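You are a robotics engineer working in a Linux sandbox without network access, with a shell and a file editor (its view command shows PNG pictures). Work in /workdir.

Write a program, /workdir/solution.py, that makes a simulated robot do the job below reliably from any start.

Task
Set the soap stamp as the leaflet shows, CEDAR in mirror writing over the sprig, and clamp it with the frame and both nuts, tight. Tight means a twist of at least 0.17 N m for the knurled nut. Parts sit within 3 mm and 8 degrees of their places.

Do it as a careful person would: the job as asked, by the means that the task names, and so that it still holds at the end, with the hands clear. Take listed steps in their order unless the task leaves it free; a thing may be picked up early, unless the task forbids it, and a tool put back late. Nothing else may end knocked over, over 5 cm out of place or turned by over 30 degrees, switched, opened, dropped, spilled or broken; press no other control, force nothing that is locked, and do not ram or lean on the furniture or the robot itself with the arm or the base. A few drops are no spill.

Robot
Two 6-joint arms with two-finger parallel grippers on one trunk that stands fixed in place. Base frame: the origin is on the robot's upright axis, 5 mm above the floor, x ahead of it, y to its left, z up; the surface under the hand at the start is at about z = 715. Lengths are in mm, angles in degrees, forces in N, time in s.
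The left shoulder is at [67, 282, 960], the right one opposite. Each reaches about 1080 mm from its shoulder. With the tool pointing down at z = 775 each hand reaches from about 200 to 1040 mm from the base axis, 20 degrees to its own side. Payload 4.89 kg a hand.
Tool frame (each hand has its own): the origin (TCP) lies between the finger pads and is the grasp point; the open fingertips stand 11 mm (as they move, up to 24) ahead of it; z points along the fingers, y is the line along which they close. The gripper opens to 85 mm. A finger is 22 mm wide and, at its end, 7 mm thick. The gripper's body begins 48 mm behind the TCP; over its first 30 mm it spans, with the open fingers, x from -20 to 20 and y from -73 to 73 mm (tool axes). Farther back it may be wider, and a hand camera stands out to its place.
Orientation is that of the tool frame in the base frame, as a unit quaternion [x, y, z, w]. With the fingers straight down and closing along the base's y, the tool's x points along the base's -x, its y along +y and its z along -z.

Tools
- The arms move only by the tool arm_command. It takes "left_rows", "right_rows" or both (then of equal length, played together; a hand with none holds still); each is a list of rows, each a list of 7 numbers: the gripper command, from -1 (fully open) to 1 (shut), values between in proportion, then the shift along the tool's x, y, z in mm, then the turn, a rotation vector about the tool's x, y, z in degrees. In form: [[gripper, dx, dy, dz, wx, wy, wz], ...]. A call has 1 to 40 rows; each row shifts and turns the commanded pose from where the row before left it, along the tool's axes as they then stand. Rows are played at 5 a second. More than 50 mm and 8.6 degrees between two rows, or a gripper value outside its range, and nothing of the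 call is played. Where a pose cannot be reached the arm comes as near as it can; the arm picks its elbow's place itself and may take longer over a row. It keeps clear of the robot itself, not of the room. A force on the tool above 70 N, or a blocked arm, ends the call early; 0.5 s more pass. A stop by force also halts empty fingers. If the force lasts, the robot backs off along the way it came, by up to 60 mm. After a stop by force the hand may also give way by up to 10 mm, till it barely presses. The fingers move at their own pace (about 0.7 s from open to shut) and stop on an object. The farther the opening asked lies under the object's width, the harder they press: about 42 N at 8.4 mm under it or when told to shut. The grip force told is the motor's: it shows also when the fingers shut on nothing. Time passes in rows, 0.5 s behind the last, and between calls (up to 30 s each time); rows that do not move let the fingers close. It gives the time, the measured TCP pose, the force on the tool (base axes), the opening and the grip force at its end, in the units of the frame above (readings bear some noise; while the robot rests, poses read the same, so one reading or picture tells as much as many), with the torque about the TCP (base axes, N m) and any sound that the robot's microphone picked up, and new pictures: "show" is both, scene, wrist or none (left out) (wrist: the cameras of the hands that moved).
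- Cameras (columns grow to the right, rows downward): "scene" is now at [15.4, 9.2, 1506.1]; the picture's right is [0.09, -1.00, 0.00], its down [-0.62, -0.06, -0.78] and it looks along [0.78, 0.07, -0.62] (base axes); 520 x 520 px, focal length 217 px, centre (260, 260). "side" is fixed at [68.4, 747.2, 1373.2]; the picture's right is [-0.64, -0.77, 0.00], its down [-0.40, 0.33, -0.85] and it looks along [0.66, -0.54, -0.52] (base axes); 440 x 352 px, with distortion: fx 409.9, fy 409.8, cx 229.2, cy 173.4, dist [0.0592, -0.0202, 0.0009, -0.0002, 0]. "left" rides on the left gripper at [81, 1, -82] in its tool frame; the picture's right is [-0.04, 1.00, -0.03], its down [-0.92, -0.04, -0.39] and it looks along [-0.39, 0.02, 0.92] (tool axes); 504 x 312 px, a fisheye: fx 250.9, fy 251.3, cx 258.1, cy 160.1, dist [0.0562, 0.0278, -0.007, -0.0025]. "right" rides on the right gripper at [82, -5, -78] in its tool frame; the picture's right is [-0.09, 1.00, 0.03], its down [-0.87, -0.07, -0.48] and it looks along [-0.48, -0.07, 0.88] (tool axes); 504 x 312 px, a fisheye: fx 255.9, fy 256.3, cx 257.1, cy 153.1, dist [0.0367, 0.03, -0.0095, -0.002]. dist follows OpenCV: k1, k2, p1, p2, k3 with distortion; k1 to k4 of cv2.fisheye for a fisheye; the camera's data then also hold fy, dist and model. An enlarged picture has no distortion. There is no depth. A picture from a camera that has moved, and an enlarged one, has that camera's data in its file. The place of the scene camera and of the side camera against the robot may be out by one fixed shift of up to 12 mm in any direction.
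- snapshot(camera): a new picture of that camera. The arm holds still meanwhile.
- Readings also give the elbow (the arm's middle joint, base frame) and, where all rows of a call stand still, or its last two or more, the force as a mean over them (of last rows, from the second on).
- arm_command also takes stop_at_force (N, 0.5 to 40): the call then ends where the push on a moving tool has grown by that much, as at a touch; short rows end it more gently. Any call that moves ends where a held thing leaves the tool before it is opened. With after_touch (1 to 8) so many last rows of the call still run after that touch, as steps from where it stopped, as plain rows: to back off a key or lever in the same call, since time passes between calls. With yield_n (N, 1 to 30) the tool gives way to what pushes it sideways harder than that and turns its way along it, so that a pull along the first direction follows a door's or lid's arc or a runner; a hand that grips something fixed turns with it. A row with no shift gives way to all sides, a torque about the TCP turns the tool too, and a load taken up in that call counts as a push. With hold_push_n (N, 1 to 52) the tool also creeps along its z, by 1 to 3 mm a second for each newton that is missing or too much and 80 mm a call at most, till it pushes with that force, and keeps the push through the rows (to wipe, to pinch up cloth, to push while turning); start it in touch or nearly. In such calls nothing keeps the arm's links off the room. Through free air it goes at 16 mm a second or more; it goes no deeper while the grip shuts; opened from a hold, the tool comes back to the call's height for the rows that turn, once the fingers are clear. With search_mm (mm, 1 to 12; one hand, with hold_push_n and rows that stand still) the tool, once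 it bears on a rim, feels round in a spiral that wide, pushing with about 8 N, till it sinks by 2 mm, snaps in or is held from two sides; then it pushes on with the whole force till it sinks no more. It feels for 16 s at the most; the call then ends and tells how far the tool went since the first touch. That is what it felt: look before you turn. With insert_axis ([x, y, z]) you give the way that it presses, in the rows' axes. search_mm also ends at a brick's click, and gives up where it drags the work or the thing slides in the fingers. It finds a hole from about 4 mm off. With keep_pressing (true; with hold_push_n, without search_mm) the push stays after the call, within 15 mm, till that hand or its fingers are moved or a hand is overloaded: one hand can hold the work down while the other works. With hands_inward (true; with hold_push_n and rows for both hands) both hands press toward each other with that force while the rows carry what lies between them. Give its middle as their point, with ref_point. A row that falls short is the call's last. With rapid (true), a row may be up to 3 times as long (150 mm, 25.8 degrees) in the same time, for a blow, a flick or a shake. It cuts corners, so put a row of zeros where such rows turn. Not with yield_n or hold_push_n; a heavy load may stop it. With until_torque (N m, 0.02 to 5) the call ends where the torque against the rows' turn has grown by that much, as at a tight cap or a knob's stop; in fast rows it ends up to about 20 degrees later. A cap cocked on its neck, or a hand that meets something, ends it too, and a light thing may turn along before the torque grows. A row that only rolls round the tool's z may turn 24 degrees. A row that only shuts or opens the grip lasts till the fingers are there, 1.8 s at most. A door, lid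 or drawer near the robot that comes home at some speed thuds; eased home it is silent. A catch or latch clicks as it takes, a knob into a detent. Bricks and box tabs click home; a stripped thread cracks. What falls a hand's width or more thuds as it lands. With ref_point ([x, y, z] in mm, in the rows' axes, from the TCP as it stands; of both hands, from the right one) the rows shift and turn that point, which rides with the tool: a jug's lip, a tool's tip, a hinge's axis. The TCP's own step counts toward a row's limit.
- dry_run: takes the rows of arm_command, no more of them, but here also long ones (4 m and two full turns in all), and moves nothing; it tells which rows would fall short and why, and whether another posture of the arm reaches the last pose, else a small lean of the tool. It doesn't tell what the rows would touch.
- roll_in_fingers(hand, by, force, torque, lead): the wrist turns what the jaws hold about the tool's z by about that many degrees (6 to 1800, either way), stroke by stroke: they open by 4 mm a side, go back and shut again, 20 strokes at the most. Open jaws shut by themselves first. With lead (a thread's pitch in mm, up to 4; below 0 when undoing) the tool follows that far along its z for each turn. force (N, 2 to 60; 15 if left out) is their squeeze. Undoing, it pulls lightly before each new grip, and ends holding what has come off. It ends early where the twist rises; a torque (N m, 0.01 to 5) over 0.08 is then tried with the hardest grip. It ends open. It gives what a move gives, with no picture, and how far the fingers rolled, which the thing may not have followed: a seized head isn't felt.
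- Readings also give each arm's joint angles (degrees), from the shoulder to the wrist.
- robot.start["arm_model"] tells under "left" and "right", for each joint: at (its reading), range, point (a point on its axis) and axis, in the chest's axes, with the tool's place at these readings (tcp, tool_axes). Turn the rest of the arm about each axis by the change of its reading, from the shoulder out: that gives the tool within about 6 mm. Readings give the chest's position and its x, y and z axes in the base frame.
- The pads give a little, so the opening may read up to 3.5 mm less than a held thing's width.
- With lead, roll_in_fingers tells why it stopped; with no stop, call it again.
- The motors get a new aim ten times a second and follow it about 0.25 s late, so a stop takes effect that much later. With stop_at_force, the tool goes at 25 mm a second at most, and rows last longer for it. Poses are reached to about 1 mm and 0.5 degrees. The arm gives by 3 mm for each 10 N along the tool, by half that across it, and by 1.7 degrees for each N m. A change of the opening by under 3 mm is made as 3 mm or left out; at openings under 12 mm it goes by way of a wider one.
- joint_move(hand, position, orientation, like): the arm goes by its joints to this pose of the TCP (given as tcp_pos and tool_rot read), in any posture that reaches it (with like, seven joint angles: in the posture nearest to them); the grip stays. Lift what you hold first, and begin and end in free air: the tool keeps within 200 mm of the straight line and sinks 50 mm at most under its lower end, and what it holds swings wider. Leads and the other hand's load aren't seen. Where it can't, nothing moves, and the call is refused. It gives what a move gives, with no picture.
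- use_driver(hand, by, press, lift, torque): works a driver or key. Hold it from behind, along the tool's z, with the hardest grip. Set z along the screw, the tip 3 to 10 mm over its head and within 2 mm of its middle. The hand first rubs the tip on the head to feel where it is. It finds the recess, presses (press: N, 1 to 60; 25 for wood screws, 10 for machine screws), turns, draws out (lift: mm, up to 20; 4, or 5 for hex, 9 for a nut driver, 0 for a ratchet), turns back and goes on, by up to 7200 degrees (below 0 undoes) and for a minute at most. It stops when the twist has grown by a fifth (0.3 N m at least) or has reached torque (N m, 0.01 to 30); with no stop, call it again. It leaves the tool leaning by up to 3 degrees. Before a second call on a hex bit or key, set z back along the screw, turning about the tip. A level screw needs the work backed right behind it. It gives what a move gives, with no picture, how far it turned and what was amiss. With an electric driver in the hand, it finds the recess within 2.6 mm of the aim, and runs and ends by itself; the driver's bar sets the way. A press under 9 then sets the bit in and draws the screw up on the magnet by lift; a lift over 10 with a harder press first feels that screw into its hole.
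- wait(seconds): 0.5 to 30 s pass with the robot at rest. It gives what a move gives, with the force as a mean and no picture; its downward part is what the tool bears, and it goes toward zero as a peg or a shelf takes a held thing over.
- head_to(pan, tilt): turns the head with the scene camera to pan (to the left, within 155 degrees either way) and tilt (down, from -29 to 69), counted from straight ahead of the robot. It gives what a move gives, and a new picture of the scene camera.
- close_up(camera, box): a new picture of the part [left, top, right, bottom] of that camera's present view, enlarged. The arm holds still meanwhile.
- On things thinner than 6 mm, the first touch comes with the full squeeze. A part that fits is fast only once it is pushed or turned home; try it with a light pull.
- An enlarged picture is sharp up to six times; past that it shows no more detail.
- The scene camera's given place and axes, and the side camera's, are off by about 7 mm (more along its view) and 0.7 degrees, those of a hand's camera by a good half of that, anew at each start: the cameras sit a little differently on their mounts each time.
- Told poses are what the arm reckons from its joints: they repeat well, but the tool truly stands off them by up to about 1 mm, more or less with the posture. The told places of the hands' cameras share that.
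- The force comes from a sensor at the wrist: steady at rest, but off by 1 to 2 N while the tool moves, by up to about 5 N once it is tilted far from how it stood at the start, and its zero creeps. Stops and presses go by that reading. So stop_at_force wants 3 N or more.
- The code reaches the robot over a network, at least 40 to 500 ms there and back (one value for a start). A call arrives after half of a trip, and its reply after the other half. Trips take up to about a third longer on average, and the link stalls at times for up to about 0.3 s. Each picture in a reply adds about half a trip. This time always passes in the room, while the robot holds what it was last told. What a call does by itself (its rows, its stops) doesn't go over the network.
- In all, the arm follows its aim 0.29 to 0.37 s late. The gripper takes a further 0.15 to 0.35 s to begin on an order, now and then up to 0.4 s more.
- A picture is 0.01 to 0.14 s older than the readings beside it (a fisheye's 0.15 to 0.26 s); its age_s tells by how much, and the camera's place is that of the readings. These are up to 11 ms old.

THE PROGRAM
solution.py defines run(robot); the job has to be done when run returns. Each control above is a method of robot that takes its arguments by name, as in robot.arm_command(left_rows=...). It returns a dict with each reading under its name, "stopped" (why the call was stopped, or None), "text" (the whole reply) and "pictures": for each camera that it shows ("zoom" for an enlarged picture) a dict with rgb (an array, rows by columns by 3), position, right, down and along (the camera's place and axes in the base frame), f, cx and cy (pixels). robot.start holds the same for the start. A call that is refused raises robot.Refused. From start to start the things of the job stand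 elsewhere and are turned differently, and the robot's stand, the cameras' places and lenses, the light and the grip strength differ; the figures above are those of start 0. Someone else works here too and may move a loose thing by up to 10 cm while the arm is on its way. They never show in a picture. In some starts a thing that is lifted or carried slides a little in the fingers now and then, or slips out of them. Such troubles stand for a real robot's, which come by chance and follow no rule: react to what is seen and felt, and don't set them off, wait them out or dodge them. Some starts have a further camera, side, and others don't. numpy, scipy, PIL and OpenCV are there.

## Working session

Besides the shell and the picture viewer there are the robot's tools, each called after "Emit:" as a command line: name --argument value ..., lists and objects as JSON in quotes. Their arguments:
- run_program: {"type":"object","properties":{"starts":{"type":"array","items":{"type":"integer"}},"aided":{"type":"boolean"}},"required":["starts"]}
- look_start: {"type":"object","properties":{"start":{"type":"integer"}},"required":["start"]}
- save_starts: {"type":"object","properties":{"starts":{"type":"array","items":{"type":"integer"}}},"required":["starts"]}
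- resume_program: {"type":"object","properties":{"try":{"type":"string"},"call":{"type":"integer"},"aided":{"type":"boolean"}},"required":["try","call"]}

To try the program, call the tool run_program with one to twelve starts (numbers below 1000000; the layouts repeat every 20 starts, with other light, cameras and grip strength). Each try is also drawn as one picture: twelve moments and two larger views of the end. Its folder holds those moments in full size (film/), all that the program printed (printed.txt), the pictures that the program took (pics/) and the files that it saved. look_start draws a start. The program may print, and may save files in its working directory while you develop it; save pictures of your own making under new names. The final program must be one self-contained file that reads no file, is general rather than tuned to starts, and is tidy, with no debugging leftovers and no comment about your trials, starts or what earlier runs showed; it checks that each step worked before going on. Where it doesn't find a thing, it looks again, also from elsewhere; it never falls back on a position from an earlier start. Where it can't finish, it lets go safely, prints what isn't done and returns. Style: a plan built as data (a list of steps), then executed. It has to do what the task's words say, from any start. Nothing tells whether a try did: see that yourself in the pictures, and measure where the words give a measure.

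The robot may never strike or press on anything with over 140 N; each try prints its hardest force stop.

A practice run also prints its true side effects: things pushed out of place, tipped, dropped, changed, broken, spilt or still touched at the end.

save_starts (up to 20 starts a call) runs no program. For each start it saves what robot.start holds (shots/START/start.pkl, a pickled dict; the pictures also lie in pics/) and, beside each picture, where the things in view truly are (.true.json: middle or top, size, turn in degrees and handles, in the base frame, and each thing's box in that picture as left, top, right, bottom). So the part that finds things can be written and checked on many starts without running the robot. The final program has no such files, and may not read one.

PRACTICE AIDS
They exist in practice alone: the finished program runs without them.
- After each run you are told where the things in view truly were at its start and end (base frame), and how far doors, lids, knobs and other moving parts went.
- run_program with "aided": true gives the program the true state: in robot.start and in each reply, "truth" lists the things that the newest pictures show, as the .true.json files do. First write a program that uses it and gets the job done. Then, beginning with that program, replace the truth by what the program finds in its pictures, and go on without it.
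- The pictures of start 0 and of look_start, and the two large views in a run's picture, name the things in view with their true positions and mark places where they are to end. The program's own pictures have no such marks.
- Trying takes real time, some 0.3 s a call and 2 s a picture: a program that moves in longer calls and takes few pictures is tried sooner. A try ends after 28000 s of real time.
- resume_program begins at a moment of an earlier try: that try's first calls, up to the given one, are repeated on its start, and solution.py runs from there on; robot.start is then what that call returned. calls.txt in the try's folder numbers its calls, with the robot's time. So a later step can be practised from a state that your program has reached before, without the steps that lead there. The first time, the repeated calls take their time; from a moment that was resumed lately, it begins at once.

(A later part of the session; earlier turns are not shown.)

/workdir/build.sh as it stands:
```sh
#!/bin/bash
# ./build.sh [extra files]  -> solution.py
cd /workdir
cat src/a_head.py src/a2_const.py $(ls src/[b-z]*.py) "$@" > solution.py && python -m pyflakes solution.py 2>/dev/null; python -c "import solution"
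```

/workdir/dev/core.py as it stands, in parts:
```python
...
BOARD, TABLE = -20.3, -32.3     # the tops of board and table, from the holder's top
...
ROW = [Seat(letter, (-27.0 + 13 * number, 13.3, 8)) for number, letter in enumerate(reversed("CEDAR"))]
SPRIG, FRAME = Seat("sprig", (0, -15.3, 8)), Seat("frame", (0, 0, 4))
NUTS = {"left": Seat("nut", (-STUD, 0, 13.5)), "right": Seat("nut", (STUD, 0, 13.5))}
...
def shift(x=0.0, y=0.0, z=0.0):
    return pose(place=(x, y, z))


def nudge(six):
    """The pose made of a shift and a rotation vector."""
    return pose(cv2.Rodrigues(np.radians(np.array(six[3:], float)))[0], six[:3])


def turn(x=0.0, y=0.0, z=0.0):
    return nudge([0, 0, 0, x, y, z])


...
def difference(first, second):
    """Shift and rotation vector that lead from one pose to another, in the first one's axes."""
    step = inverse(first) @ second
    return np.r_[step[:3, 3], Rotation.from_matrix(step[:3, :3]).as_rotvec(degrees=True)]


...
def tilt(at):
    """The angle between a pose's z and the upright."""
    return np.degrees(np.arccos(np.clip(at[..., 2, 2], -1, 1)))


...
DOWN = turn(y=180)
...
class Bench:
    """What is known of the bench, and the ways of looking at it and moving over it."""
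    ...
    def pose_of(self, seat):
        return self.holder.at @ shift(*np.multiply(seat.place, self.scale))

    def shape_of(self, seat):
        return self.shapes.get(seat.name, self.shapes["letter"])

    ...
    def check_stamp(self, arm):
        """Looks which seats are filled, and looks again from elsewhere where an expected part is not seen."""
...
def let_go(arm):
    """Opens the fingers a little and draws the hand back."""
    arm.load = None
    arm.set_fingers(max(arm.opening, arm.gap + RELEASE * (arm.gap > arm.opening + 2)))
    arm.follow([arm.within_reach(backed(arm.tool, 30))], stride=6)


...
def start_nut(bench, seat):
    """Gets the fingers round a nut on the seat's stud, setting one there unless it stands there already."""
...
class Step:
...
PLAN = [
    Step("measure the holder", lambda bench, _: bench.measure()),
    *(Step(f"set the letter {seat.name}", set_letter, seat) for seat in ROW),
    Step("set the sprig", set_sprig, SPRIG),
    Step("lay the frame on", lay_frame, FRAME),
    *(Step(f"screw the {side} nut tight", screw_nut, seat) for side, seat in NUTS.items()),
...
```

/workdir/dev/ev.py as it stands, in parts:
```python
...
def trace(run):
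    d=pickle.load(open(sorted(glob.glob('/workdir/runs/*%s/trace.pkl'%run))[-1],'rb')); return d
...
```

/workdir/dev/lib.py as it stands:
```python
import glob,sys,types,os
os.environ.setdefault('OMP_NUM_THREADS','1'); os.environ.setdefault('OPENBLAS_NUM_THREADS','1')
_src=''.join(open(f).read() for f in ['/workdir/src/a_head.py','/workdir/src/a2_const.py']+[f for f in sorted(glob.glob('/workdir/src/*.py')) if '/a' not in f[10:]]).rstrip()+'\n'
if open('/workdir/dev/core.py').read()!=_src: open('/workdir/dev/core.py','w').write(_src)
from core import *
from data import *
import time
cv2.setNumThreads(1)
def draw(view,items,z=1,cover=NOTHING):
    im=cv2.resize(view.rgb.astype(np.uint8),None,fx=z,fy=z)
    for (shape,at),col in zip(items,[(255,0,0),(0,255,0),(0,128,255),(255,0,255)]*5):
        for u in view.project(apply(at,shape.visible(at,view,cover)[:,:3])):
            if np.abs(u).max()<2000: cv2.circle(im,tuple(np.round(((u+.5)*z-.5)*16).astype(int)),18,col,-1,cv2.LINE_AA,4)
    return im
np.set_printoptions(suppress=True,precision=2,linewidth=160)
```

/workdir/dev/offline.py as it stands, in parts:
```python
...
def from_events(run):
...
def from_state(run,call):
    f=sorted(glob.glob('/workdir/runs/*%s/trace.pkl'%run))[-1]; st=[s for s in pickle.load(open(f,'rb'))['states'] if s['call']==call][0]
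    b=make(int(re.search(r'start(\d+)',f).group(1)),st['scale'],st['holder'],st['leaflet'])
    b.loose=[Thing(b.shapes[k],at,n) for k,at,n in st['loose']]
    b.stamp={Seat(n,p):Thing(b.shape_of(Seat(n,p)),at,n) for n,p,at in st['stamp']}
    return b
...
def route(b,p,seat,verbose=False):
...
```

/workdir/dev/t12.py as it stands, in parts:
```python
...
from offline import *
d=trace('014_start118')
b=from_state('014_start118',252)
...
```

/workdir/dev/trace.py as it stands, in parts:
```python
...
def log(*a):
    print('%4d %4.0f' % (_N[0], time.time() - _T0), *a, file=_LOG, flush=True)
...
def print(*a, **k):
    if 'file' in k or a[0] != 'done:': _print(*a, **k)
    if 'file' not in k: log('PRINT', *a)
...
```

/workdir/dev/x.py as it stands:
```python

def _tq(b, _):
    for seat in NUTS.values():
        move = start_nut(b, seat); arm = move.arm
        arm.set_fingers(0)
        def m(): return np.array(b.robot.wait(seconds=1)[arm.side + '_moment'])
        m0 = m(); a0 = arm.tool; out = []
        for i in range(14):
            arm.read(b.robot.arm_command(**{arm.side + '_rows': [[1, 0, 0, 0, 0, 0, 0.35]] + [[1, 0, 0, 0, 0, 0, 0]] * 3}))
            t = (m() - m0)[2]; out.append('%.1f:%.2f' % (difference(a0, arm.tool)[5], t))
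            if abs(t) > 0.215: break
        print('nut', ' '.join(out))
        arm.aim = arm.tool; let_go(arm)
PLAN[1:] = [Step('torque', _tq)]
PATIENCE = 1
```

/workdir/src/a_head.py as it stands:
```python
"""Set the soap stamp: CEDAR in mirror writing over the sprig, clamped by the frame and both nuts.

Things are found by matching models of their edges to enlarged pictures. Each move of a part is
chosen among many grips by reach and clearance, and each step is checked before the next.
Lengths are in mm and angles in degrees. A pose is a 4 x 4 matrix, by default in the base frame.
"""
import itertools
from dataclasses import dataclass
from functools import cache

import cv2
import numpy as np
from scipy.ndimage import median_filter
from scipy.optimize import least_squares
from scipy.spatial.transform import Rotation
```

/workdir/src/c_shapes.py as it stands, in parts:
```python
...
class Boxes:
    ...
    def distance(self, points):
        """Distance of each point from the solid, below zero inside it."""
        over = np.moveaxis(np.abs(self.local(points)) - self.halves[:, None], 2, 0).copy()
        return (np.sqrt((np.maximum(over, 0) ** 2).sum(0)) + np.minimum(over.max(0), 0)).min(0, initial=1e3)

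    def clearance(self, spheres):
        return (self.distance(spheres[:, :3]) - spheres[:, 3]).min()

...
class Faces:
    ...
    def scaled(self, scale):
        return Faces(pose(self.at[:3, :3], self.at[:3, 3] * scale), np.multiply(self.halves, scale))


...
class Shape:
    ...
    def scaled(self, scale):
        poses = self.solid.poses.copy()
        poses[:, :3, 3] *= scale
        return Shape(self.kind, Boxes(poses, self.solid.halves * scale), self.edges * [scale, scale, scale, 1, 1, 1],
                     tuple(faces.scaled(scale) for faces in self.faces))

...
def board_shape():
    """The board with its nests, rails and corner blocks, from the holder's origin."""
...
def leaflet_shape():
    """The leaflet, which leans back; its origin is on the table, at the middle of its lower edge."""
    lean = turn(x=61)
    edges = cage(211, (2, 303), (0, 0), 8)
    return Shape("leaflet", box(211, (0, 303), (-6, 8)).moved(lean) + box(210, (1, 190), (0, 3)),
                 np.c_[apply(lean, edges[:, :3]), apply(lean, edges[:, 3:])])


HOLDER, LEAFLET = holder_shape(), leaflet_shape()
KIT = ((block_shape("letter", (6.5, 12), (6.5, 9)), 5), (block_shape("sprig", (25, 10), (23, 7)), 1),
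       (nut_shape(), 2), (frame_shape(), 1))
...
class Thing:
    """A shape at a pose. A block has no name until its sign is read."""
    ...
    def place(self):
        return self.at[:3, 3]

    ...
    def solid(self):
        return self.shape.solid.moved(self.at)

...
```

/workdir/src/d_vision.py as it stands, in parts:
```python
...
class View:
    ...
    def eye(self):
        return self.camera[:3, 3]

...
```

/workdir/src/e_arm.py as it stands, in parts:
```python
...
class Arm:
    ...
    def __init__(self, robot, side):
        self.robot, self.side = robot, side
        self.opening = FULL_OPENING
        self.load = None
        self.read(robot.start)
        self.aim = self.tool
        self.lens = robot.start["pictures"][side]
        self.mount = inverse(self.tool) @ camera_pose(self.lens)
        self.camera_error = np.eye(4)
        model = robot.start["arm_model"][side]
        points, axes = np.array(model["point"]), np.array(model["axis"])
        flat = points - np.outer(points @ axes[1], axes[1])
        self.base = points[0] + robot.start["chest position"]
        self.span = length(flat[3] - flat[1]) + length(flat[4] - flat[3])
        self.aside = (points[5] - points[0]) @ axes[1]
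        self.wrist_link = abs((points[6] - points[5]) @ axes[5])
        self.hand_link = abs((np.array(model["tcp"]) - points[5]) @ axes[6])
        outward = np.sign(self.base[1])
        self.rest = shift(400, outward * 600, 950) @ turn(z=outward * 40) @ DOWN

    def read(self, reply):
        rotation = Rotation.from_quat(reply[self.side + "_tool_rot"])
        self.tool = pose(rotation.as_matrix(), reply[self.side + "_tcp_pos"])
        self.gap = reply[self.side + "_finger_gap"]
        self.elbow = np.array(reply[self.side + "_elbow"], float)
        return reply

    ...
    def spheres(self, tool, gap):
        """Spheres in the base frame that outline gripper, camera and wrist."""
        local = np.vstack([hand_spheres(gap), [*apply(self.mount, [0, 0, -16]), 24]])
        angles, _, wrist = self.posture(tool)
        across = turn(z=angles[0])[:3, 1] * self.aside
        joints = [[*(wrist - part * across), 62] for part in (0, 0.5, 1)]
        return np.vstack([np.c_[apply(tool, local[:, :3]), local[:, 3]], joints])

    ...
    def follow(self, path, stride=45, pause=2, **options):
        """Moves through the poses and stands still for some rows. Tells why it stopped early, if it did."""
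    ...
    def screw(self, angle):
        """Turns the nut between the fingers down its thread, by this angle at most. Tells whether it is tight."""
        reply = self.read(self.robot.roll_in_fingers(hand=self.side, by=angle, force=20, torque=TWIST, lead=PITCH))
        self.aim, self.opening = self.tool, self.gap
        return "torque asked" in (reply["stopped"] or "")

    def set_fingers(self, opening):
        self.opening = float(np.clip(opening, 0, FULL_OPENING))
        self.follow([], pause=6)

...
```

```bash
cd /workdir/dev && python - <<'E'
from offline import *
from ev import trace
for call,g,up in ((102,[22.91,0,-1.92,0,-102,0],3.3),(177,[24.03,0,-6.7,0,-90,0],4.9),(252,[24,0,1.42,0,-114,0],0)):
    b=from_state('014_start118',call); p=[p for p in b.loose if p.name is None and p.place[1]>150][0]
    tool=shift(z=up)@p.at@DOWN@nudge(g); s=b.arms[0].spheres(tool,25.0)
    print(call,[(t.shape.kind[:4],round(t.solid.clearance(s),1)) for t in (b.leaflet,b.board,*b.loose) if t.solid.clearance(s)<30], 'part-leaflet',b.leaflet.solid.distance(p.points).min().round(1))
d=trace('014_start100'); st=d['states'][-1]
errs={}
for p in d['pics']:
    if p['rgb'] is not None and p['call']>44 and p['position'][2]<1300: errs[tuple(np.round(p['error'][:3,3],3))]=(p['error'],p['position'])
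out=[(v[0].tolist(),v[1]) for v in errs.values()]; print([o[1] for o in out],[difference(np.eye(4),np.array(o[0])) for o in out])
open('cal100.txt','w').write('_CAL = '+repr(dict(scale=float(st['scale']),holder=st['holder'].tolist(),leaflet=st['leaflet'].tolist(),errs=[o[0] for o in out]))+'\n')
E
grep calibrate ../runs/014_start100/trace.txt | cut -c1-100
```

```text
102 [('leaf', np.float64(-4.0)), ('boar', np.float64(17.4)), ('lett', np.float64(2.5))] part-leaflet -0.5
177 [('leaf', np.float64(-4.1)), ('boar', np.float64(18.0)), ('lett', np.float64(3.2))] part-leaflet -0.7
252 [('leaf', np.float64(-4.4)), ('boar', np.float64(16.8)), ('lett', np.float64(2.8))] part-leaflet -0.7
[array([666.3, -19.1, 943.8]), array([615.5, 308.8, 953.9])] [array([-1.57,  1.97, -2.83, -0.17,  0.1 , -0.22]), array([ 1.43,  1.87, -1.01,  0.04,  0.06, -0.16])]
  17   55   calibrate -> (array([ 1.63,  1.3 ,  0.21,  0.05,  0.02, -0.01]), array([677.63,  81.79, 
  20   72   calibrate -> (array([ 1.43,  1.87, -1.01,  0.04,  0.06, -0.16]), array([677.63,  81.78, 
  31  131   calibrate -> (array([-1.16,  0.93, -0.59, -0.14, -0.03,  0.14]), array([677.8 ,  81.52, 
  34  152   calibrate -> (array([-1.57,  1.97, -2.83, -0.17,  0.1 , -0.22]), array([677.71,  81.57, 
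```

```bash
cd /workdir && sed -i 's/box(211, (0, 303), (-6, 8))/box(211, (0, 303), (-6, 4))/' src/c_shapes.py && cd dev && python - <<'E'
from offline import *
b=from_state('014_start118',102); p=[p for p in b.loose if p.name is None and p.place[1]>150][0]; print(route(b,p,ROW[0],True))
for run in ('014_start101','014_start119','011_start18','011_start19'):
    b=from_events(run)
    for p in list(b.loose):
        if tilt(p.at)>20 and p.shape.kind in('letter','sprig'): print(run,p.shape.kind,route(b,p,SPRIG if p.shape.kind=='sprig' else ROW[0],True))
E
cat cal100.txt > x2.py; cat >> x2.py <<'E'
def _m(b):
    b.scale = _CAL['scale']; at = np.array(_CAL['holder']); b.holder = Thing(HOLDER.scaled(b.scale), at)
    b.shapes = {s.kind: s.scaled(b.scale) for s, _ in KIT}; b.board = Thing(board_shape().scaled(b.scale), at)
    b.table = at @ shift(z=TABLE * b.scale); b.leaflet = Thing(LEAFLET, np.array(_CAL['leaflet']))
    b.arms[1].camera_error, b.arms[0].camera_error = np.array(_CAL['errs'])
    b.stamp = {s: Thing(b.shape_of(s), b.pose_of(s), s.name) for s in (*ROW, SPRIG, FRAME, *NUTS.values())}
    b.check_stamp(b.arms[0])
Bench.measure = _m
E
cd .. && ./build.sh dev/trace.py dev/resume.py dev/x.py dev/x2.py
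```

```text
['st1/sk0 l [  27.    0.   -1.   -0. -102.   -0.] m0.35 sp 84/273', 'st0/sk0 r [  23.    0.  -15.   87.    0. -157.] m0.58 sp 402/263', 'SET l [ -0.  -0. -24.  -0.   0. -90.] m1.20 sp 284/74']
014_start101 letter ['st1/sk0 l [ 22.   0.  -7.  -0. -90.  -0.] m1.00 sp 28/193', 'st0/sk0 r [  22.    0.  -14.   87.    0. -157.] m0.75 sp 321/161', 'SET l [  -0.   -0.  -23.   -0.   -0. -180.] m1.20 sp 191/24']
014_start119 letter ['st1/sk0 l [ -0.  22.   2.  78. -78.  63.] m1.20 sp 67/316', 'st0/sk0 r [ -0.  21. -13.  45.  45. -82.] m1.16 sp 470/283', 'SET l [ -0.  -0. -23.  -0.   0. -90.] m1.20 sp 320/123']
011_start18 letter ['st1/sk0 l [  27.    0.   -1.   -0. -102.   -0.] m0.35 sp 99/273', 'st0/sk0 r [  23.    0.  -15.   87.    0. -157.] m0.58 sp 402/263', 'SET l [ -0.  -0. -24.  -0.   0. -90.] m1.20 sp 284/74']
011_start19 letter ['st1/sk0 l [ -0.  24.   2.  78. -78.  63.] m1.20 sp 69/315', 'st0/sk0 r [ -0.  21. -13.  45.  45. -82.] m1.16 sp 471/283', 'SET l [ -0.  -0. -24.  -0.   0. -90.] m1.20 sp 320/123']
011_start19 letter ['st0/sk0 l [  24.    0.  -13.   87.    0. -157.] m0.47 sp 521/231', 'SET l [ -0.  -0. -24.  -0.   0. -90.] m1.20 sp 320/123']
```

Emit:
resume_program --try "014_start100" --call 350

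```text
start 100: the program ran to its end; ended at 1569 s after 79 calls; force stops 0; side effects: none; picture: runs/016_start100/film.png
truly, at the start (base frame, mm): letter block middle [739.0, 313.0, 743.0], turned -144.0 degrees; letter block middle [631.0, 196.0, 743.0], turned -161.0 degrees; letter block middle [734.0, 469.0, 743.0], turned -46.0 degrees; letter block middle [623.0, 418.0, 743.0], turned 136.0 degrees; letter block middle [779.0, 285.0, 743.0], turned -27.0 degrees; sprig block middle [596.0, -144.0, 743.0], turned -85.0 degrees; clamp frame middle [753.0, -158.0, 743.0], turned 85.0 degrees; knurled nut middle [678.0, -178.0, 732.0], turned 179.0 degrees; knurled nut middle [662.0, -370.0, 721.0], turned 157.0 degrees; type holder middle [678.0, 82.0, 746.0], turned -86.0 degrees; stamp leaflet middle [894.0, 454.0, 848.0], turned -86.0 degrees; type board middle [678.0, 82.0, 727.0], turned -86.0 degrees
truly, at the end (base frame, mm): sprig block middle [662.0, 81.0, 755.0], turned -86.0 degrees; clamp frame middle [677.0, 82.0, 752.0], turned -87.0 degrees; knurled nut middle [674.0, 153.0, 761.0], turned -125.0 degrees; knurled nut middle [682.0, 11.0, 761.0], turned -122.0 degrees
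nut 0.2:-0.12 0.6:-0.15 0.9:-0.10 1.3:-0.08 1.7:0.05 2.1:-0.09 2.4:-0.11 2.9:-0.20 3.0:-0.29
nut 0.2:0.06 0.6:0.11 1.0:0.21 1.4:0.06 1.6:0.06 1.8:0.13 2.4:0.20 2.8:0.19 3.2:0.15 3.5:0.15 3.8:0.01 4.1:0.02 4.5:-0.01 4.8:0.01
calls 75 pictures 4 cpu 8
```

```bash
cd /workdir/dev && cat > x.py <<'E'

def _tq(b, _):
    def yaws(arm):
        r = b.robot.snapshot(camera=arm.side)
        return [(t['yaw']) for t in r['truth'] if 'nut' in t['name']]
    for seat in NUTS.values():
        move = start_nut(b, seat); arm = move.arm
        print('nut', yaws(arm))
        for level in (0.12, 0.17, 0.2, 0.25, 0.35):
            arm.set_fingers(0); a0 = arm.tool
            r = arm.read(b.robot.arm_command(**{arm.side + '_rows': [[1, 0, 0, 0, 0, 0, 0.5]] * 40}, until_torque=level))
            out = '%.2f turned %.1f moment %s %s' % (level, difference(a0, arm.tool)[5], r[arm.side + '_moment'], (r['stopped'] or '-')[:70])
            arm.aim = arm.tool; arm.set_fingers(34); arm.follow([a0])
            print(out, yaws(arm))
        let_go(arm)
PLAN[1:] = [Step('torque', _tq)]
PATIENCE = 1
E
cd .. && ./build.sh dev/trace.py dev/resume.py dev/x.py dev/x2.py; grep " roll " runs/014_start100/trace.txt | cut -c1-220
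```

```text
 295 1388     roll 360 None 360.0 [673.9, 152.1, 790.4] [0.02, 0.03, 0.0]
 298 1495     roll 540 None 540.0 [673.2, 152.2, 781.4] [0.02, 0.01, 0.01]
 301 1588     roll 540 None 540.0 [673.9, 152.4, 781.0] [0.04, -0.05, 0.01]
 304 1683     roll 540 None 540.0 [673.4, 152.0, 781.7] [-0.06, 0.02, 0.01]
 307 1776     roll 540 the twist at the wrist rose to the torque asked for 435.0 [672.8, 152.6, 781.3] [-0.1, -0.05, 0.02]
 329 1891     roll 360 None 360.0 [681.8, 11.0, 789.8] [-0.07, 0.0, 0.02]
 332 1958     roll 540 None 540.0 [681.9, 11.1, 781.8] [0.01, 0.04, 0.01]
 335 2024     roll 540 None 540.0 [681.8, 11.0, 782.1] [0.01, -0.1, 0.02]
 338 2087     roll 540 None 540.0 [682.2, 11.3, 782.0] [0.03, -0.15, 0.01]
 341 2150     roll 540 the twist at the wrist rose to the torque asked for 470.0 [682.0, 10.6, 782.7] [0.0, -0.12, 0.01]
```

Emit:
resume_program --try "014_start100" --call 350 --aided true

```text
start 100: the program ran to its end; ended at 1594 s after 80 calls; force stops 0; side effects: none; picture: runs/017_start100/film.png
truly, at the start (base frame, mm): letter block middle [739.0, 313.0, 743.0], turned -144.0 degrees; letter block middle [631.0, 196.0, 743.0], turned -161.0 degrees; letter block middle [734.0, 469.0, 743.0], turned -46.0 degrees; letter block middle [623.0, 418.0, 743.0], turned 136.0 degrees; letter block middle [779.0, 285.0, 743.0], turned -27.0 degrees; sprig block middle [596.0, -144.0, 743.0], turned -85.0 degrees; clamp frame middle [753.0, -158.0, 743.0], turned 85.0 degrees; knurled nut middle [678.0, -178.0, 732.0], turned 179.0 degrees; knurled nut middle [662.0, -370.0, 721.0], turned 157.0 degrees; type holder middle [678.0, 82.0, 746.0], turned -86.0 degrees; stamp leaflet middle [894.0, 454.0, 848.0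], turned -86.0 degrees; type board middle [678.0, 82.0, 727.0], turned -86.0 degrees
truly, at the end (base frame, mm): letter block middle [692.0, 58.0, 755.0], turned -86.0 degrees; letter block middle [691.0, 71.0, 755.0], turned -87.0 degrees; letter block middle [690.0, 84.0, 755.0], turned -87.0 degrees; letter block middle [690.0, 96.0, 755.0], turned -87.0 degrees; letter block middle [689.0, 109.0, 755.0], turned -87.0 degrees; sprig block middle [662.0, 81.0, 755.0], turned -86.0 degrees; clamp frame middle [677.0, 82.0, 752.0], turned -87.0 degrees; knurled nut middle [673.0, 153.0, 761.0], turned -124.0 degrees; knurled nut middle [682.0, 11.0, 761.0], turned -123.0 degrees
nut [-124.0, -122.0]
0.12 turned 3.4 moment [0.32, -0.03, -0.08] stopped in row 10 (left hand): the torque grew by the amount asked; th [-124.0, -122.0]
0.17 turned 4.3 moment [0.12, -0.01, -0.27] stopped in row 11 (left hand): the torque grew by the amount asked; th [-124.0, -122.0]
0.20 turned 3.8 moment [-0.14, 0.02, 0.05] stopped in row 10 (left hand): the torque grew by the amount asked; th [-124.0, -122.0]
0.25 turned 4.0 moment [0.08, 0.02, 0.05] stopped in row 11 (left hand): the torque grew by the amount asked; th [-124.0, -122.0]
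0.35 turned 4.6 moment [0.36, -0.02, -0.07] stopped in row 12 (left hand): the torque grew by the amount asked; th [-124.0, -122.0]
nut [-124.0, -122.0]
0.12 turned 0.2 moment [0.17, 0.0, -0.1] stopped in row 3 (right hand): the torque grew by the amount asked; th [-124.0, -122.0]
0.17 turned 0.2 moment [-0.13, -0.12, 0.01] stopped in row 3 (right hand): the torque grew by the amount asked; th [-124.0, -122.0]
0.20 turned 0.4 moment [-0.21, -0.11, 0.02] stopped in row 3 (right hand): the torque grew by the amount asked; th [-124.0, -122.0]
0.25 turned 20.1 moment [0.03, -0.09, -0.02] - [-124.0, -122.0]
0.35 turned 20.2 moment [0.04, -0.22, -0.01] - [-124.0, -123.0]
calls 76 pictures 4 cpu 8
```

```bash
cd /workdir && grep -v "seen_in\|read_sign\|anchor" runs/017_start100/trace.txt | cut -c1-200 | sed 's/array//g; s/  */ /g' | sed -n '3,14p;32,62p'; sed -n '/^ 329/,/^ 345/p' runs/014_start100/trace.txt | cut -c1-170 | sed 's/  */ /g'
```

```text
 4 18 PRINT done: measure the holder
 4 21 choose_move -> ('nut', 'left', 'grip', ([ -0. , -0. , -21.79, -0. , 0. , -80. ]), 'merit 1.05 open +14', 'pick', ([-12., -0., 0., 6.]), 258, 'put', ([-12., -0
 6 26 fit straddle nut 0.90 moved [-0.62 0.98 0. -0. 0. -0. ] at [-71.26 0.98 14.23] ev5
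 7 28 move set_fingers l at [-71.13 0.81 76.89] err [0. 0. 0.] F [-0.1 -0.7 -0.4] gap 38.8 
 8 30 move straddle l at [-71.25 1.92 58.29] err [0. 0.94 0.27] F [-0.5 -0.4 -0.2] gap 38.8 
 9 33 move straddle l at [-71.16 1.81 36.29] err [0.09 0.83 0.27] F [-0.2 -0.9 -0.1] gap 38.8 
 10 33 PRINT nut [-124.0, -122.0]
 11 38 move set_fingers l at [-70.66 1.78 36.49] err [0. 0. 0.] F [-0.3 -3.9 -0.2] gap 23.1 
 13 47 move set_fingers l at [-70.56 1.87 36.59] err [0. 0. 0.] F [-0.4 -0.9 -0.1] gap 33.9 
 14 48 move _tq l at [-70.56 1.87 36.59] err [0.11 0.09 0.1 ] F [-0.3 -0.6 -0.6] gap 33.9 
 15 48 PRINT 0.12 turned 3.4 moment [0.32, -0.03, -0.08] stopped in row 10 (left hand): the torque grew by the amount asked; th [-124.0, -122.0]
 16 53 move set_fingers l at [-70.65 1.98 36.59] err [0. 0. 0.] F [ 0. -0.1 -0.7] gap 23.1 
 37 125 move let_go l at [-70.56 1.77 66.79] err [-0.11 -0.19 -0.1 ] F [-0.1 -0.9 -0.9] gap 33.9 
 37 128 choose_move -> ('nut', 'right', 'grip', ([ -0. , -0. , -21.79, -0. , -0. , -100. ]), 'merit 1.05 open +14', 'pick', ([ 25., -0., -0., -11.]), 169, 'put', ([ 2
 40 138 fit straddle nut 0.80 moved [-0.17 -0.14 -0. -0. -0. 0. ] at [70.47 -0.14 14.04] ev6
 41 140 move set_fingers r at [70.31 -0.19 76.59] err [0. 0. 0.] F [-0.6 0.2 0.2] gap 38.8 
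 42 142 move straddle r at [70.28 -0.68 58.59] err [-0.19 -0.54 0.76] F [-0.3 0.1 -0.3] gap 38.8 
 43 145 move straddle r at [70.58 -0.7 34.99] err [ 0.11 -0.56 -0.84] F [ 0. 0.5 -1.2] gap 38.8 
 44 146 PRINT nut [-124.0, -122.0]
 45 150 move set_fingers r at [70.89 -0.62 35.19] err [0. 0. 0.] F [ 0. -0.8 -0.7] gap 24.5 
 47 155 move set_fingers r at [70.89 -0.62 35.09] err [0. 0. 0.] F [-0.1 0.3 -0.5] gap 34.3 
 48 157 move _tq r at [70.89 -0.62 35.09] err [ 0. 0. -0.1] F [ 0.3 -0.1 -0.1] gap 34.3 
 49 157 PRINT 0.12 turned 0.2 moment [0.17, 0.0, -0.1] stopped in row 3 (right hand): the torque grew by the amount asked; th [-124.0, -122.0]
 50 162 move set_fingers r at [70.89 -0.62 35.19] err [0. 0. 0.] F [ 0.3 0.4 -0.2] gap 24.5 
 52 168 move set_fingers r at [70.89 -0.62 35.09] err [0. 0. 0.] F [-0.2 -0.1 0. ] gap 34.3 
 53 169 move _tq r at [70.89 -0.62 35.09] err [ 0. 0. -0.1] F [-0.3 -0.6 -0.2] gap 34.3 
 54 170 PRINT 0.17 turned 0.2 moment [-0.13, -0.12, 0.01] stopped in row 3 (right hand): the torque grew by the amount asked; th [-124.0, -122.0]
 55 174 move set_fingers r at [70.89 -0.62 35.09] err [0. 0. 0.] F [0. 0. 0.1] gap 24.5 
 57 180 move set_fingers r at [70.88 -0.72 35.09] err [0. 0. 0.] F [-0.4 -0.4 -0.1] gap 34.3 
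 58 181 move _tq r at [70.88 -0.72 35.09] err [-0.01 -0.1 0. ] F [-0.4 -0.3 -0.5] gap 34.3 
 59 182 PRINT 0.20 turned 0.4 moment [-0.21, -0.11, 0.02] stopped in row 3 (right hand): the torque grew by the amount asked; th [-124.0, -122.0]
 60 187 move set_fingers r at [70.88 -0.72 35.09] err [0. 0. 0.] F [-0.7 -0.3 -0.4] gap 24.5 
 62 213 move set_fingers r at [70.67 -0.91 35.09] err [0. 0. 0.] F [-0.3 -0.2 -0.4] gap 34.3 
 63 215 move _tq r at [70.52 -0.1 35.29] err [-0.36 0.62 0.2 ] F [-0.7 -0.9 -0.3] gap 34.3 
 64 215 PRINT 0.25 turned 20.1 moment [0.03, -0.09, -0.02] - [-124.0, -122.0]
 65 220 move set_fingers r at [70.62 -0.11 35.29] err [0. 0. 0.] F [-0.9 -0.9 -0.5] gap 24.5 
 67 245 move set_fingers r at [70.61 -0.21 35.19] err [0. 0. 0.] F [-1.2 -0.8 -0.4] gap 34.3 
 68 246 move _tq r at [70.61 -0.21 35.29] err [-0.01 -0.1 0. ] F [ 0.4 -0.3 -0.6] gap 34.3 
 69 247 PRINT 0.35 turned 20.2 moment [0.04, -0.22, -0.01] - [-124.0, -123.0]
 69 247 let_go 
 70 249 move set_fingers r at [70.61 -0.21 35.29] err [0. 0. 0.] F [ 0. -0.3 -0.5] gap 34.3 
 71 251 move let_go r at [70.79 -0.52 65.09] err [ 0.21 -0.31 -0.2 ] F [-0.5 -0.5 -0.2] gap 34.3 
 71 251 PRINT done: torque
 329 1891 roll 360 None 360.0 [681.8, 11.0, 789.8] [-0.07, 0.0, 0.02]
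 330 1893 move set_fingers r at [70.79 -0.52 41.89] err [0. 0. 0.] F [ 0.2 0.3 -1. ] gap 31.8 
 331 1895 move screw_nut r at [69.99 -0.47 35.19] err [-0.54 -0.57 0.07] F [-0.3 -0.6 -0.2] gap 31.8 
 332 1958 roll 540 None 540.0 [681.9, 11.1, 781.8] [0.01, 0.04, 0.01]
 333 1960 move set_fingers r at [70.7 -0.41 33.89] err [0. 0. 0.] F [ 0.2 -0.3 -1. ] gap 31.8 
 334 1961 move screw_nut r at [70.77 0.69 34.99] err [ 0.24 0.59 -0.13] F [-0.5 -0.4 -1. ] gap 31.8 
 335 2024 roll 540 None 540.0 [681.8, 11.0, 782.1] [0.01, -0.1, 0.02]
 336 2026 move set_fingers r at [70.79 -0.52 34.19] err [0. 0. 0.] F [-0.8 -0.2 -0.9] gap 31.8 
 337 2027 move screw_nut r at [70.83 -0.02 35.09] err [ 0.29 -0.12 -0.03] F [ 0.1 -0.2 -0.8] gap 31.8 
 338 2087 roll 540 None 540.0 [682.2, 11.3, 782.0] [0.03, -0.15, 0.01]
 339 2089 move set_fingers r at [70.52 -0.1 34.09] err [0. 0. 0.] F [-0.7 -0.1 -0.6] gap 31.8 
 340 2090 move screw_nut r at [70.82 -0.12 35.19] err [ 0.29 -0.22 0.07] F [-0.6 0. -0.7] gap 31.8 
 341 2150 roll 540 the twist at the wrist rose to the torque asked for 470.0 [682.0, 10.6, 782.7] [0.0, -0.12, 0.01]
 341 2150 let_go 
 342 2152 move set_fingers r at [71.2 -0.34 34.69] err [0. 0. 0.] F [-0.4 -0.2 -0.1] gap 34.6 
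 343 2153 move let_go r at [71.18 -0.74 64.69] err [-0.25 -0.03 0. ] F [-0.4 -0.4 -0.9] gap 34.6 
 346 2162 move set_fingers r at [-10.8 -26.61 116.79] err [0. 0. 0.] F [-0.4 -0.2 -0.5] gap 85.0 
 347 2163 fit anchor holder 0.77 moved [-0.24 0.08 -0.24 -0. 0. -0.03] at [-0.24 0.08 -0.24] ev99
 349 2168 fit anchor holder 0.87 moved [-0.93 -0.34 -0.27 -0. 0. -0.29] at [-0.93 -0.34 -0.27] ev100
 349 2168 read_sign -> ('R', 'R0.90 E0.52') (0s)
 349 2168 read_sign -> ('A', 'A0.93 R0.42') (0s)
 349 2168 read_sign -> ('D', 'D0.87 C0.72') (0s)
 349 2168 read_sign -> ('E', 'E0.87 C0.51') (0s)
 349 2168 read_sign -> ('C', 'C0.86 D0.69') (0s)
 349 2168 read_sign -> ('sprig', 's0.86 s0.57') (0s)
 349 2168 locate seen_in frame 0.85 [-0.15 -0.52 3.7 0.43 0.45 -0.02] ev101
 349 2169 locate seen_in nut 0.82 [-71.08 0.32 13.2 -0.62 -0.28 0. ] ev102
 349 2169 locate seen_in nut 0.86 [70.82 0.3 12.65 0.17 0.34 -0. ] ev103
 349 2169 check_stamp -> [('frame', [-0.2, -0.5, -0.2]), ('nut', [-0.4, 0.3, -0.0]), ('nut', [0.2, 0.3, -0.6])] (15s)
 349 2169 PRINT done: screw the right nut tight
```

```bash
cd /workdir/dev && cat > x.py <<'E'

def _tq(b, _):
    def yaws(arm):
        r = b.robot.snapshot(camera=arm.side)
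        return [(t['yaw']) for t in r['truth'] if 'nut' in t['name']]
    for seat in NUTS.values():
        move = start_nut(b, seat); arm = move.arm
        r = b.robot.snapshot(camera=arm.side); log([t for t in r['truth'] if 'nut' in t['name']])
        print('nut', yaws(arm))
        for by, level in ((-40, 1.0), (120, 0.03), (120, 0.07), (120, 0.1), (120, 0.14), (120, 0.17), (120, 0.2), (120, 0.26), (120, 0.26), (120, 0.35), (120, 0.5)):
            r = arm.read(b.robot.roll_in_fingers(hand=arm.side, by=by, force=20 if by > 0 else 60, torque=level, lead=np.sign(by) * 1.0))
            print('%.2f' % level, r.get('fingers rolled'), (r['stopped'] or '-')[-40:], yaws(arm))
            log(r['text'][:300])
        arm.aim, arm.opening = arm.tool, arm.gap
        let_go(arm)
PLAN[1:] = [Step('torque', _tq)]
PATIENCE = 1
E
cd .. && ./build.sh dev/trace.py dev/resume.py dev/x.py dev/x2.py
```

```text
(no output)
```

Emit:
resume_program --try "014_start100" --call 350 --aided true

```text
start 100: the program ran to its end; ended at 1766 s after 76 calls; force stops 0; side effects: none; picture: runs/018_start100/film.png
truly, at the start (base frame, mm): letter block middle [739.0, 313.0, 743.0], turned -144.0 degrees; letter block middle [631.0, 196.0, 743.0], turned -161.0 degrees; letter block middle [734.0, 469.0, 743.0], turned -46.0 degrees; letter block middle [623.0, 418.0, 743.0], turned 136.0 degrees; letter block middle [779.0, 285.0, 743.0], turned -27.0 degrees; sprig block middle [596.0, -144.0, 743.0], turned -85.0 degrees; clamp frame middle [753.0, -158.0, 743.0], turned 85.0 degrees; knurled nut middle [678.0, -178.0, 732.0], turned 179.0 degrees; knurled nut middle [662.0, -370.0, 721.0], turned 157.0 degrees; type holder middle [678.0, 82.0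, 746.0], turned -86.0 degrees; stamp leaflet middle [894.0, 454.0, 848.0], turned -86.0 degrees; type board middle [678.0, 82.0, 727.0], turned -86.0 degrees
truly, at the end (base frame, mm): letter block middle [691.0, 57.0, 755.0], turned -88.0 degrees; letter block middle [691.0, 71.0, 755.0], turned -87.0 degrees; letter block middle [690.0, 83.0, 755.0], turned -87.0 degrees; letter block middle [690.0, 96.0, 755.0], turned -87.0 degrees; letter block middle [689.0, 109.0, 755.0], turned -87.0 degrees; sprig block middle [662.0, 81.0, 755.0], turned -87.0 degrees; clamp frame middle [677.0, 82.0, 752.0], turned -87.0 degrees; knurled nut middle [674.0, 153.0, 761.0], turned -128.0 degrees; knurled nut middle [681.0, 11.0, 761.0], turned -124.0 degrees
nut [-124.0, -122.0]
1.00 -40.0 - [-105.0, -122.0]
0.03 74.0 t the wrist rose to the torque asked for [-106.0, -123.0]
0.07 0.0 t the wrist rose to the torque asked for [-107.0, -123.0]
0.10 0.0 t the wrist rose to the torque asked for [-110.0, -123.0]
0.14 0.0 t the wrist rose to the torque asked for [-112.0, -123.0]
0.17 0.0 t the wrist rose to the torque asked for [-120.0, -123.0]
0.20 0.0 t the wrist rose to the torque asked for [-124.0, -123.0]
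0.26 0.0 t the wrist rose to the torque asked for [-124.0, -123.0]
0.26 0.0 t the wrist rose to the torque asked for [-125.0, -123.0]
0.35 0.0 t the wrist rose to the torque asked for [-125.0, -123.0]
0.50 50.0 t the wrist rose to the torque asked for [-128.0, -123.0]
nut [-128.0, -123.0]
1.00 -40.0 - [-128.0, -106.0]
0.03 0.0 t the wrist rose to the torque asked for [-128.0, -105.0]
0.07 0.0 t the wrist rose to the torque asked for [-128.0, -105.0]
0.10 0.0 t the wrist rose to the torque asked for [-128.0, -105.0]
0.14 0.0 t the wrist rose to the torque asked for [-128.0, -107.0]
0.17 0.0 t the wrist rose to the torque asked for [-128.0, -107.0]
0.20 0.0 t the wrist rose to the torque asked for [-128.0, -110.0]
0.26 0.0 t the wrist rose to the torque asked for [-128.0, -116.0]
0.26 0.0 t the wrist rose to the torque asked for [-128.0, -121.0]
0.35 0.0 t the wrist rose to the torque asked for [-128.0, -124.0]
0.50 120.0 - [-128.0, -124.0]
calls 72 pictures 4 cpu 8
```

```bash
cd /workdir/dev && grep -m3 "knurled\|stopped" ../runs/018_start100/trace.txt | cut -c1-700; cat > x.py <<'E'

def _tq(b, _):
    def yaw(r, k): return [(t['yaw']) for t in r['truth'] if 'nut' in t['name']][k]
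    for k, seat in enumerate(NUTS.values()):
        move = start_nut(b, seat); arm = move.arm; a0 = arm.tool
        r = b.robot.snapshot(camera=arm.side)
        def mean(n=8):
            rs = [b.robot.wait(seconds=0.5) for _ in range(n)]; m = [x[arm.side + '_moment'][2] for x in rs]
            return yaw(rs[-1], k), np.mean(m), np.std(m)
        print('nut free %.0f %.3f %.3f' % mean())
        arm.set_fingers(0); arm.follow([a0 @ turn(z=-a) for a in range(3, 76, 3)])
        out = ['%.0f:%.2f(%.2f)' % mean()]
        for a in range(-70, 30, 5):
            arm.follow([a0 @ turn(z=a - 2.5), a0 @ turn(z=a)]); out.append('[%d]' % a + '%.0f:%.2f(%.2f)' % mean())
        print(' '.join(out))
        let_go(arm)
PLAN[1:] = [Step('torque', _tq)]
PATIENCE = 1
E
cd .. && ./build.sh dev/trace.py dev/resume.py dev/x.py dev/x2.py
```

```text
  10   35 [{'name': 'knurled nut', 'centre': [673.0, 153.0, 761.0], 'size': [25.0, 25.0, 11.0], 'yaw': -124.0, 'tilt': 0, 'foot_top_z': [756.0, 766.0]}, {'name': 'knurled nut', 'centre': [682.0, 11.0, 761.0], 'size': [25.0, 25.0, 11.0], 'yaw': -122.0, 'tilt': 0, 'foot_top_z': [756.0, 766.0]}]
  42  271 [{'name': 'knurled nut', 'centre': [674.0, 153.0, 761.0], 'size': [25.0, 25.0, 11.0], 'yaw': -128.0, 'tilt': 0, 'foot_top_z': [756.0, 766.0]}, {'name': 'knurled nut', 'centre': [681.0, 11.0, 761.0], 'size': [25.0, 25.0, 11.0], 'yaw': -123.0, 'tilt': 0, 'foot_top_z': [756.0, 766.0]}]
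```

Emit:
resume_program --try "014_start100" --call 350 --aided true

```text
start 100: the program ran to its end; ended at 2022 s after 427 calls; force stops 0; side effects: none; picture: runs/019_start100/film.png
truly, at the start (base frame, mm): letter block middle [739.0, 313.0, 743.0], turned -144.0 degrees; letter block middle [631.0, 196.0, 743.0], turned -161.0 degrees; letter block middle [734.0, 469.0, 743.0], turned -46.0 degrees; letter block middle [623.0, 418.0, 743.0], turned 136.0 degrees; letter block middle [779.0, 285.0, 743.0], turned -27.0 degrees; sprig block middle [596.0, -144.0, 743.0], turned -85.0 degrees; clamp frame middle [753.0, -158.0, 743.0], turned 85.0 degrees; knurled nut middle [678.0, -178.0, 732.0], turned 179.0 degrees; knurled nut middle [662.0, -370.0, 721.0], turned 157.0 degrees; type holder middle [678.0, 82.0, 746.0], turned -86.0 degrees; stamp leaflet middle [894.0, 454.0, 848.0], turned -86.0 degrees; type board middle [678.0, 82.0, 727.0], turned -86.0 degrees
truly, at the end (base frame, mm): letter block middle [691.0, 59.0, 755.0], turned -87.0 degrees; letter block middle [691.0, 72.0, 755.0], turned -87.0 degrees; letter block middle [689.0, 84.0, 755.0], turned -87.0 degrees; letter block middle [689.0, 97.0, 755.0], turned -87.0 degrees; letter block middle [689.0, 110.0, 755.0], turned -87.0 degrees; sprig block middle [662.0, 82.0, 755.0], turned -87.0 degrees; clamp frame middle [676.0, 83.0, 752.0], turned -87.0 degrees; knurled nut middle [673.0, 154.0, 761.0], turned -127.0 degrees; knurled nut middle [681.0, 12.0, 761.0], turned -124.0 degrees
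nut free -124 -0.030 0.000
-70:-0.07(0.00) [-70]-74:-0.06(0.01) [-65]-79:-0.07(0.00) [-60]-84:-0.03(0.01) [-55]-89:-0.04(0.01) [-50]-94:-0.02(0.00) [-45]-99:-0.01(0.01) [-40]-104:-0.02(0.02) [-35]-109:0.04(0.03) [-30]-113:0.06(0.06) [-25]-118:0.06(0.06) [-20]-122:0.12(0.08) [-15]-126:0.20(0.08) [-10]-128:0.17(0.07) [-5]-129:0.16(0.08) [0]-129:0.07(0.09) [5]-129:0.02(0.12) [10]-129:-0.02(0.08) [15]-129:-0.08(0.06) [20]-128:-0.08(0.03) [25]-127:-0.24(0.04)
nut free -122 0.014 0.005
-70:-0.01(0.01) [-70]-74:-0.01(0.01) [-65]-79:0.03(0.00) [-60]-84:0.01(0.01) [-55]-89:0.01(0.01) [-50]-94:0.01(0.00) [-45]-99:0.01(0.03) [-40]-104:0.07(0.03) [-35]-109:0.09(0.05) [-30]-113:0.14(0.03) [-25]-117:0.18(0.07) [-20]-121:0.24(0.05) [-15]-123:0.19(0.06) [-10]-124:0.20(0.07) [-5]-124:0.17(0.06) [0]-125:0.15(0.05) [5]-125:0.09(0.08) [10]-125:-0.01(0.09) [15]-124:-0.06(0.07) [20]-123:-0.20(0.07) [25]-124:0.04(0.05)
calls 423 pictures 4 cpu 9
```

```bash
cd /workdir/dev && cat > x.py <<'E'

def _tq(b, _):
    def yaw(r, k): return [(t['yaw']) for t in r['truth'] if 'nut' in t['name']][k]
    for k, seat in list(enumerate(NUTS.values()))[1:]:
        move = start_nut(b, seat); arm = move.arm; a0 = arm.tool
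        r = b.robot.snapshot(camera=arm.side)
        def mean(n=6, s=0.5):
            rs = [b.robot.wait(seconds=s) for _ in range(n)]; m = [x[arm.side + '_moment'][2] for x in rs]
            return yaw(rs[-1], k), np.mean(m), np.std(m)
        arm.set_fingers(0); arm.follow([a0 @ turn(z=-a) for a in range(3, 61, 3)])
        arm.follow([a0 @ turn(z=a) for a in range(-58, -21, 3)])
        print('waits', ['%.0f:%.2f(%.3f)' % mean(6, s) for s in (0.5, 2, 6)])
        m = [b.robot.arm_command(right_rows=[[1, 0, 0, 0, 0, 0, 0]] * 20)['right_moment'][2] for _ in range(5)]; print('rows', m)
        for name, dz, step in (('slow', 0, 3), ('fast', 0, 8), ('deep', 2, 3), ('high', -3, 3)):
            arm.set_fingers(34); a1 = a0 @ shift(z=dz); arm.follow([a1]); arm.set_fingers(0)
            arm.follow([a1 @ turn(z=-a) for a in range(3, 61, 3)]); out = []
            if step == 8:
                y = mean(1)[0]; end = -60 + (y + 124) + 14
                arm.follow([a1 @ turn(z=end)]); out.append('%.0f g%.1f' % (mean(1)[0], arm.gap))
            else:
                g0 = arm.gap
                for a in range(-57, 30, 3):
                    arm.follow([a1 @ turn(z=a)]); out.append('%.0f g%.1f' % (mean(1)[0], arm.gap))
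                    if arm.gap > g0 + 1.2: break
            print(name, ' '.join(out[-10:]), b.robot.wait(seconds=.5)['right_finger_force'])
        let_go(arm)
PLAN[1:] = [Step('torque', _tq)]
PATIENCE = 1
E
cd .. && ./build.sh dev/trace.py dev/resume.py dev/x.py dev/x2.py
```

```text
(no output)
```

Emit:
resume_program --try "014_start100" --call 350 --aided true

```text
start 100: the program ran to its end; ended at 1792 s after 193 calls; force stops 0; side effects: none; picture: runs/020_start100/film.png
truly, at the start (base frame, mm): letter block middle [739.0, 313.0, 743.0], turned -144.0 degrees; letter block middle [631.0, 196.0, 743.0], turned -161.0 degrees; letter block middle [734.0, 469.0, 743.0], turned -46.0 degrees; letter block middle [623.0, 418.0, 743.0], turned 136.0 degrees; letter block middle [779.0, 285.0, 743.0], turned -27.0 degrees; sprig block middle [596.0, -144.0, 743.0], turned -85.0 degrees; clamp frame middle [753.0, -158.0, 743.0], turned 85.0 degrees; knurled nut middle [678.0, -178.0, 732.0], turned 179.0 degrees; knurled nut middle [662.0, -370.0, 721.0], turned 157.0 degrees; type holder middle [678.0, 82.0, 746.0], turned -86.0 degrees; stamp leaflet middle [894.0, 454.0, 848.0], turned -86.0 degrees; type board middle [678.0, 82.0, 727.0], turned -86.0 degrees
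truly, at the end (base frame, mm): sprig block middle [662.0, 80.0, 755.0], turned -87.0 degrees; clamp frame middle [677.0, 81.0, 752.0], turned -87.0 degrees; knurled nut middle [674.0, 151.0, 761.0], turned -124.0 degrees; knurled nut middle [681.0, 10.0, 761.0], turned -124.0 degrees
waits ['-119:0.20(0.070)', '-120:0.14(0.041)', '-121:0.16(0.025)']
rows [0.12, 0.13, 0.1, 0.12, 0.16]
slow -105 g22.8 -108 g22.8 -110 g22.8 -113 g22.8 -115 g22.8 -118 g22.8 -120 g23.1 -122 g23.1 -122 g23.4 -123 g24.1 35.8
fast -124 g24.1 35.5
deep -108 g22.8 -110 g22.8 -113 g22.8 -116 g22.8 -118 g22.8 -120 g23.1 -122 g23.1 -124 g23.4 -124 g23.4 -124 g24.1 36.1
high -124 g0.0 -124 g0.0 -124 g0.0 -124 g0.0 -124 g0.0 -124 g0.0 -125 g0.0 -125 g0.0 -125 g0.0 -125 g0.0 26.0
calls 189 pictures 3 cpu 7
```

```bash
cd /workdir/dev && grep "set_fingers\|_tq" ../runs/020_start100/trace.txt | tail -34 | head -5 | cut -c1-130; cat > x.py <<'E'

def _tq(b, _):
    def yaw(k): return [(t['yaw']) for t in b.robot.wait(seconds=.5)['truth'] if 'nut' in t['name']][k]
    for k, seat in list(enumerate(NUTS.values())):
        move = start_nut(b, seat); arm = move.arm; a0 = arm.tool
        r = b.robot.snapshot(camera=arm.side)
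        for ph in (0, 8, 16, 24, 32, 40):
            arm.set_fingers(34); arm.follow([a0]); arm.set_fingers(0); arm.follow([a0 @ turn(z=-a) for a in range(6, 61, 6)])
            arm.set_fingers(34); arm.follow([a0 @ turn(z=ph - 20)]); out = [yaw(k)]
            out += [arm.screw(540), yaw(k), '(%.0f)' % difference(a0, arm.tool)[5]]
            for tq in (0.36, 0.5):
                r = arm.read(b.robot.roll_in_fingers(hand=arm.side, by=50, force=20, torque=tq, lead=1.0)); arm.aim, arm.opening = arm.tool, arm.gap
                out += ['|', r.get('fingers rolled'), bool(r['stopped']), yaw(k), '(%.0f)' % difference(a0, arm.tool)[5]]
            print('nut', *out)
        let_go(arm)
PLAN[1:] = [Step('torque', _tq)]
PATIENCE = 1
E
cd .. && ./build.sh dev/trace.py dev/resume.py dev/x.py dev/x2.py
```

```text
 123  517     move _tq r at [71.53  1.54 42.49] err [0.63 0.55 2.2 ] F [-0.5  0.3 -0.6] gap 33.9 
 124  520     move set_fingers r at [70.84  1.78 42.79] err [0. 0. 0.] F [-0.2 -0.3 -1. ] gap 0.0 
 125  526     move _tq r at [71.05  1.87 42.39] err [0.15 0.88 2.1 ] F [-0.7  0.1 -0.2] gap 0.0 
 126  528     move _tq r at [71.02  1.37 42.29] err [0.11 0.38 2.  ] F [-0.8  0.2  2.4] gap 0.0 
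 128  534     move _tq r at [71.1   1.17 42.09] err [0.2  0.17 1.8 ] F [-1.4 -1.2  4.8] gap 0.0 
```

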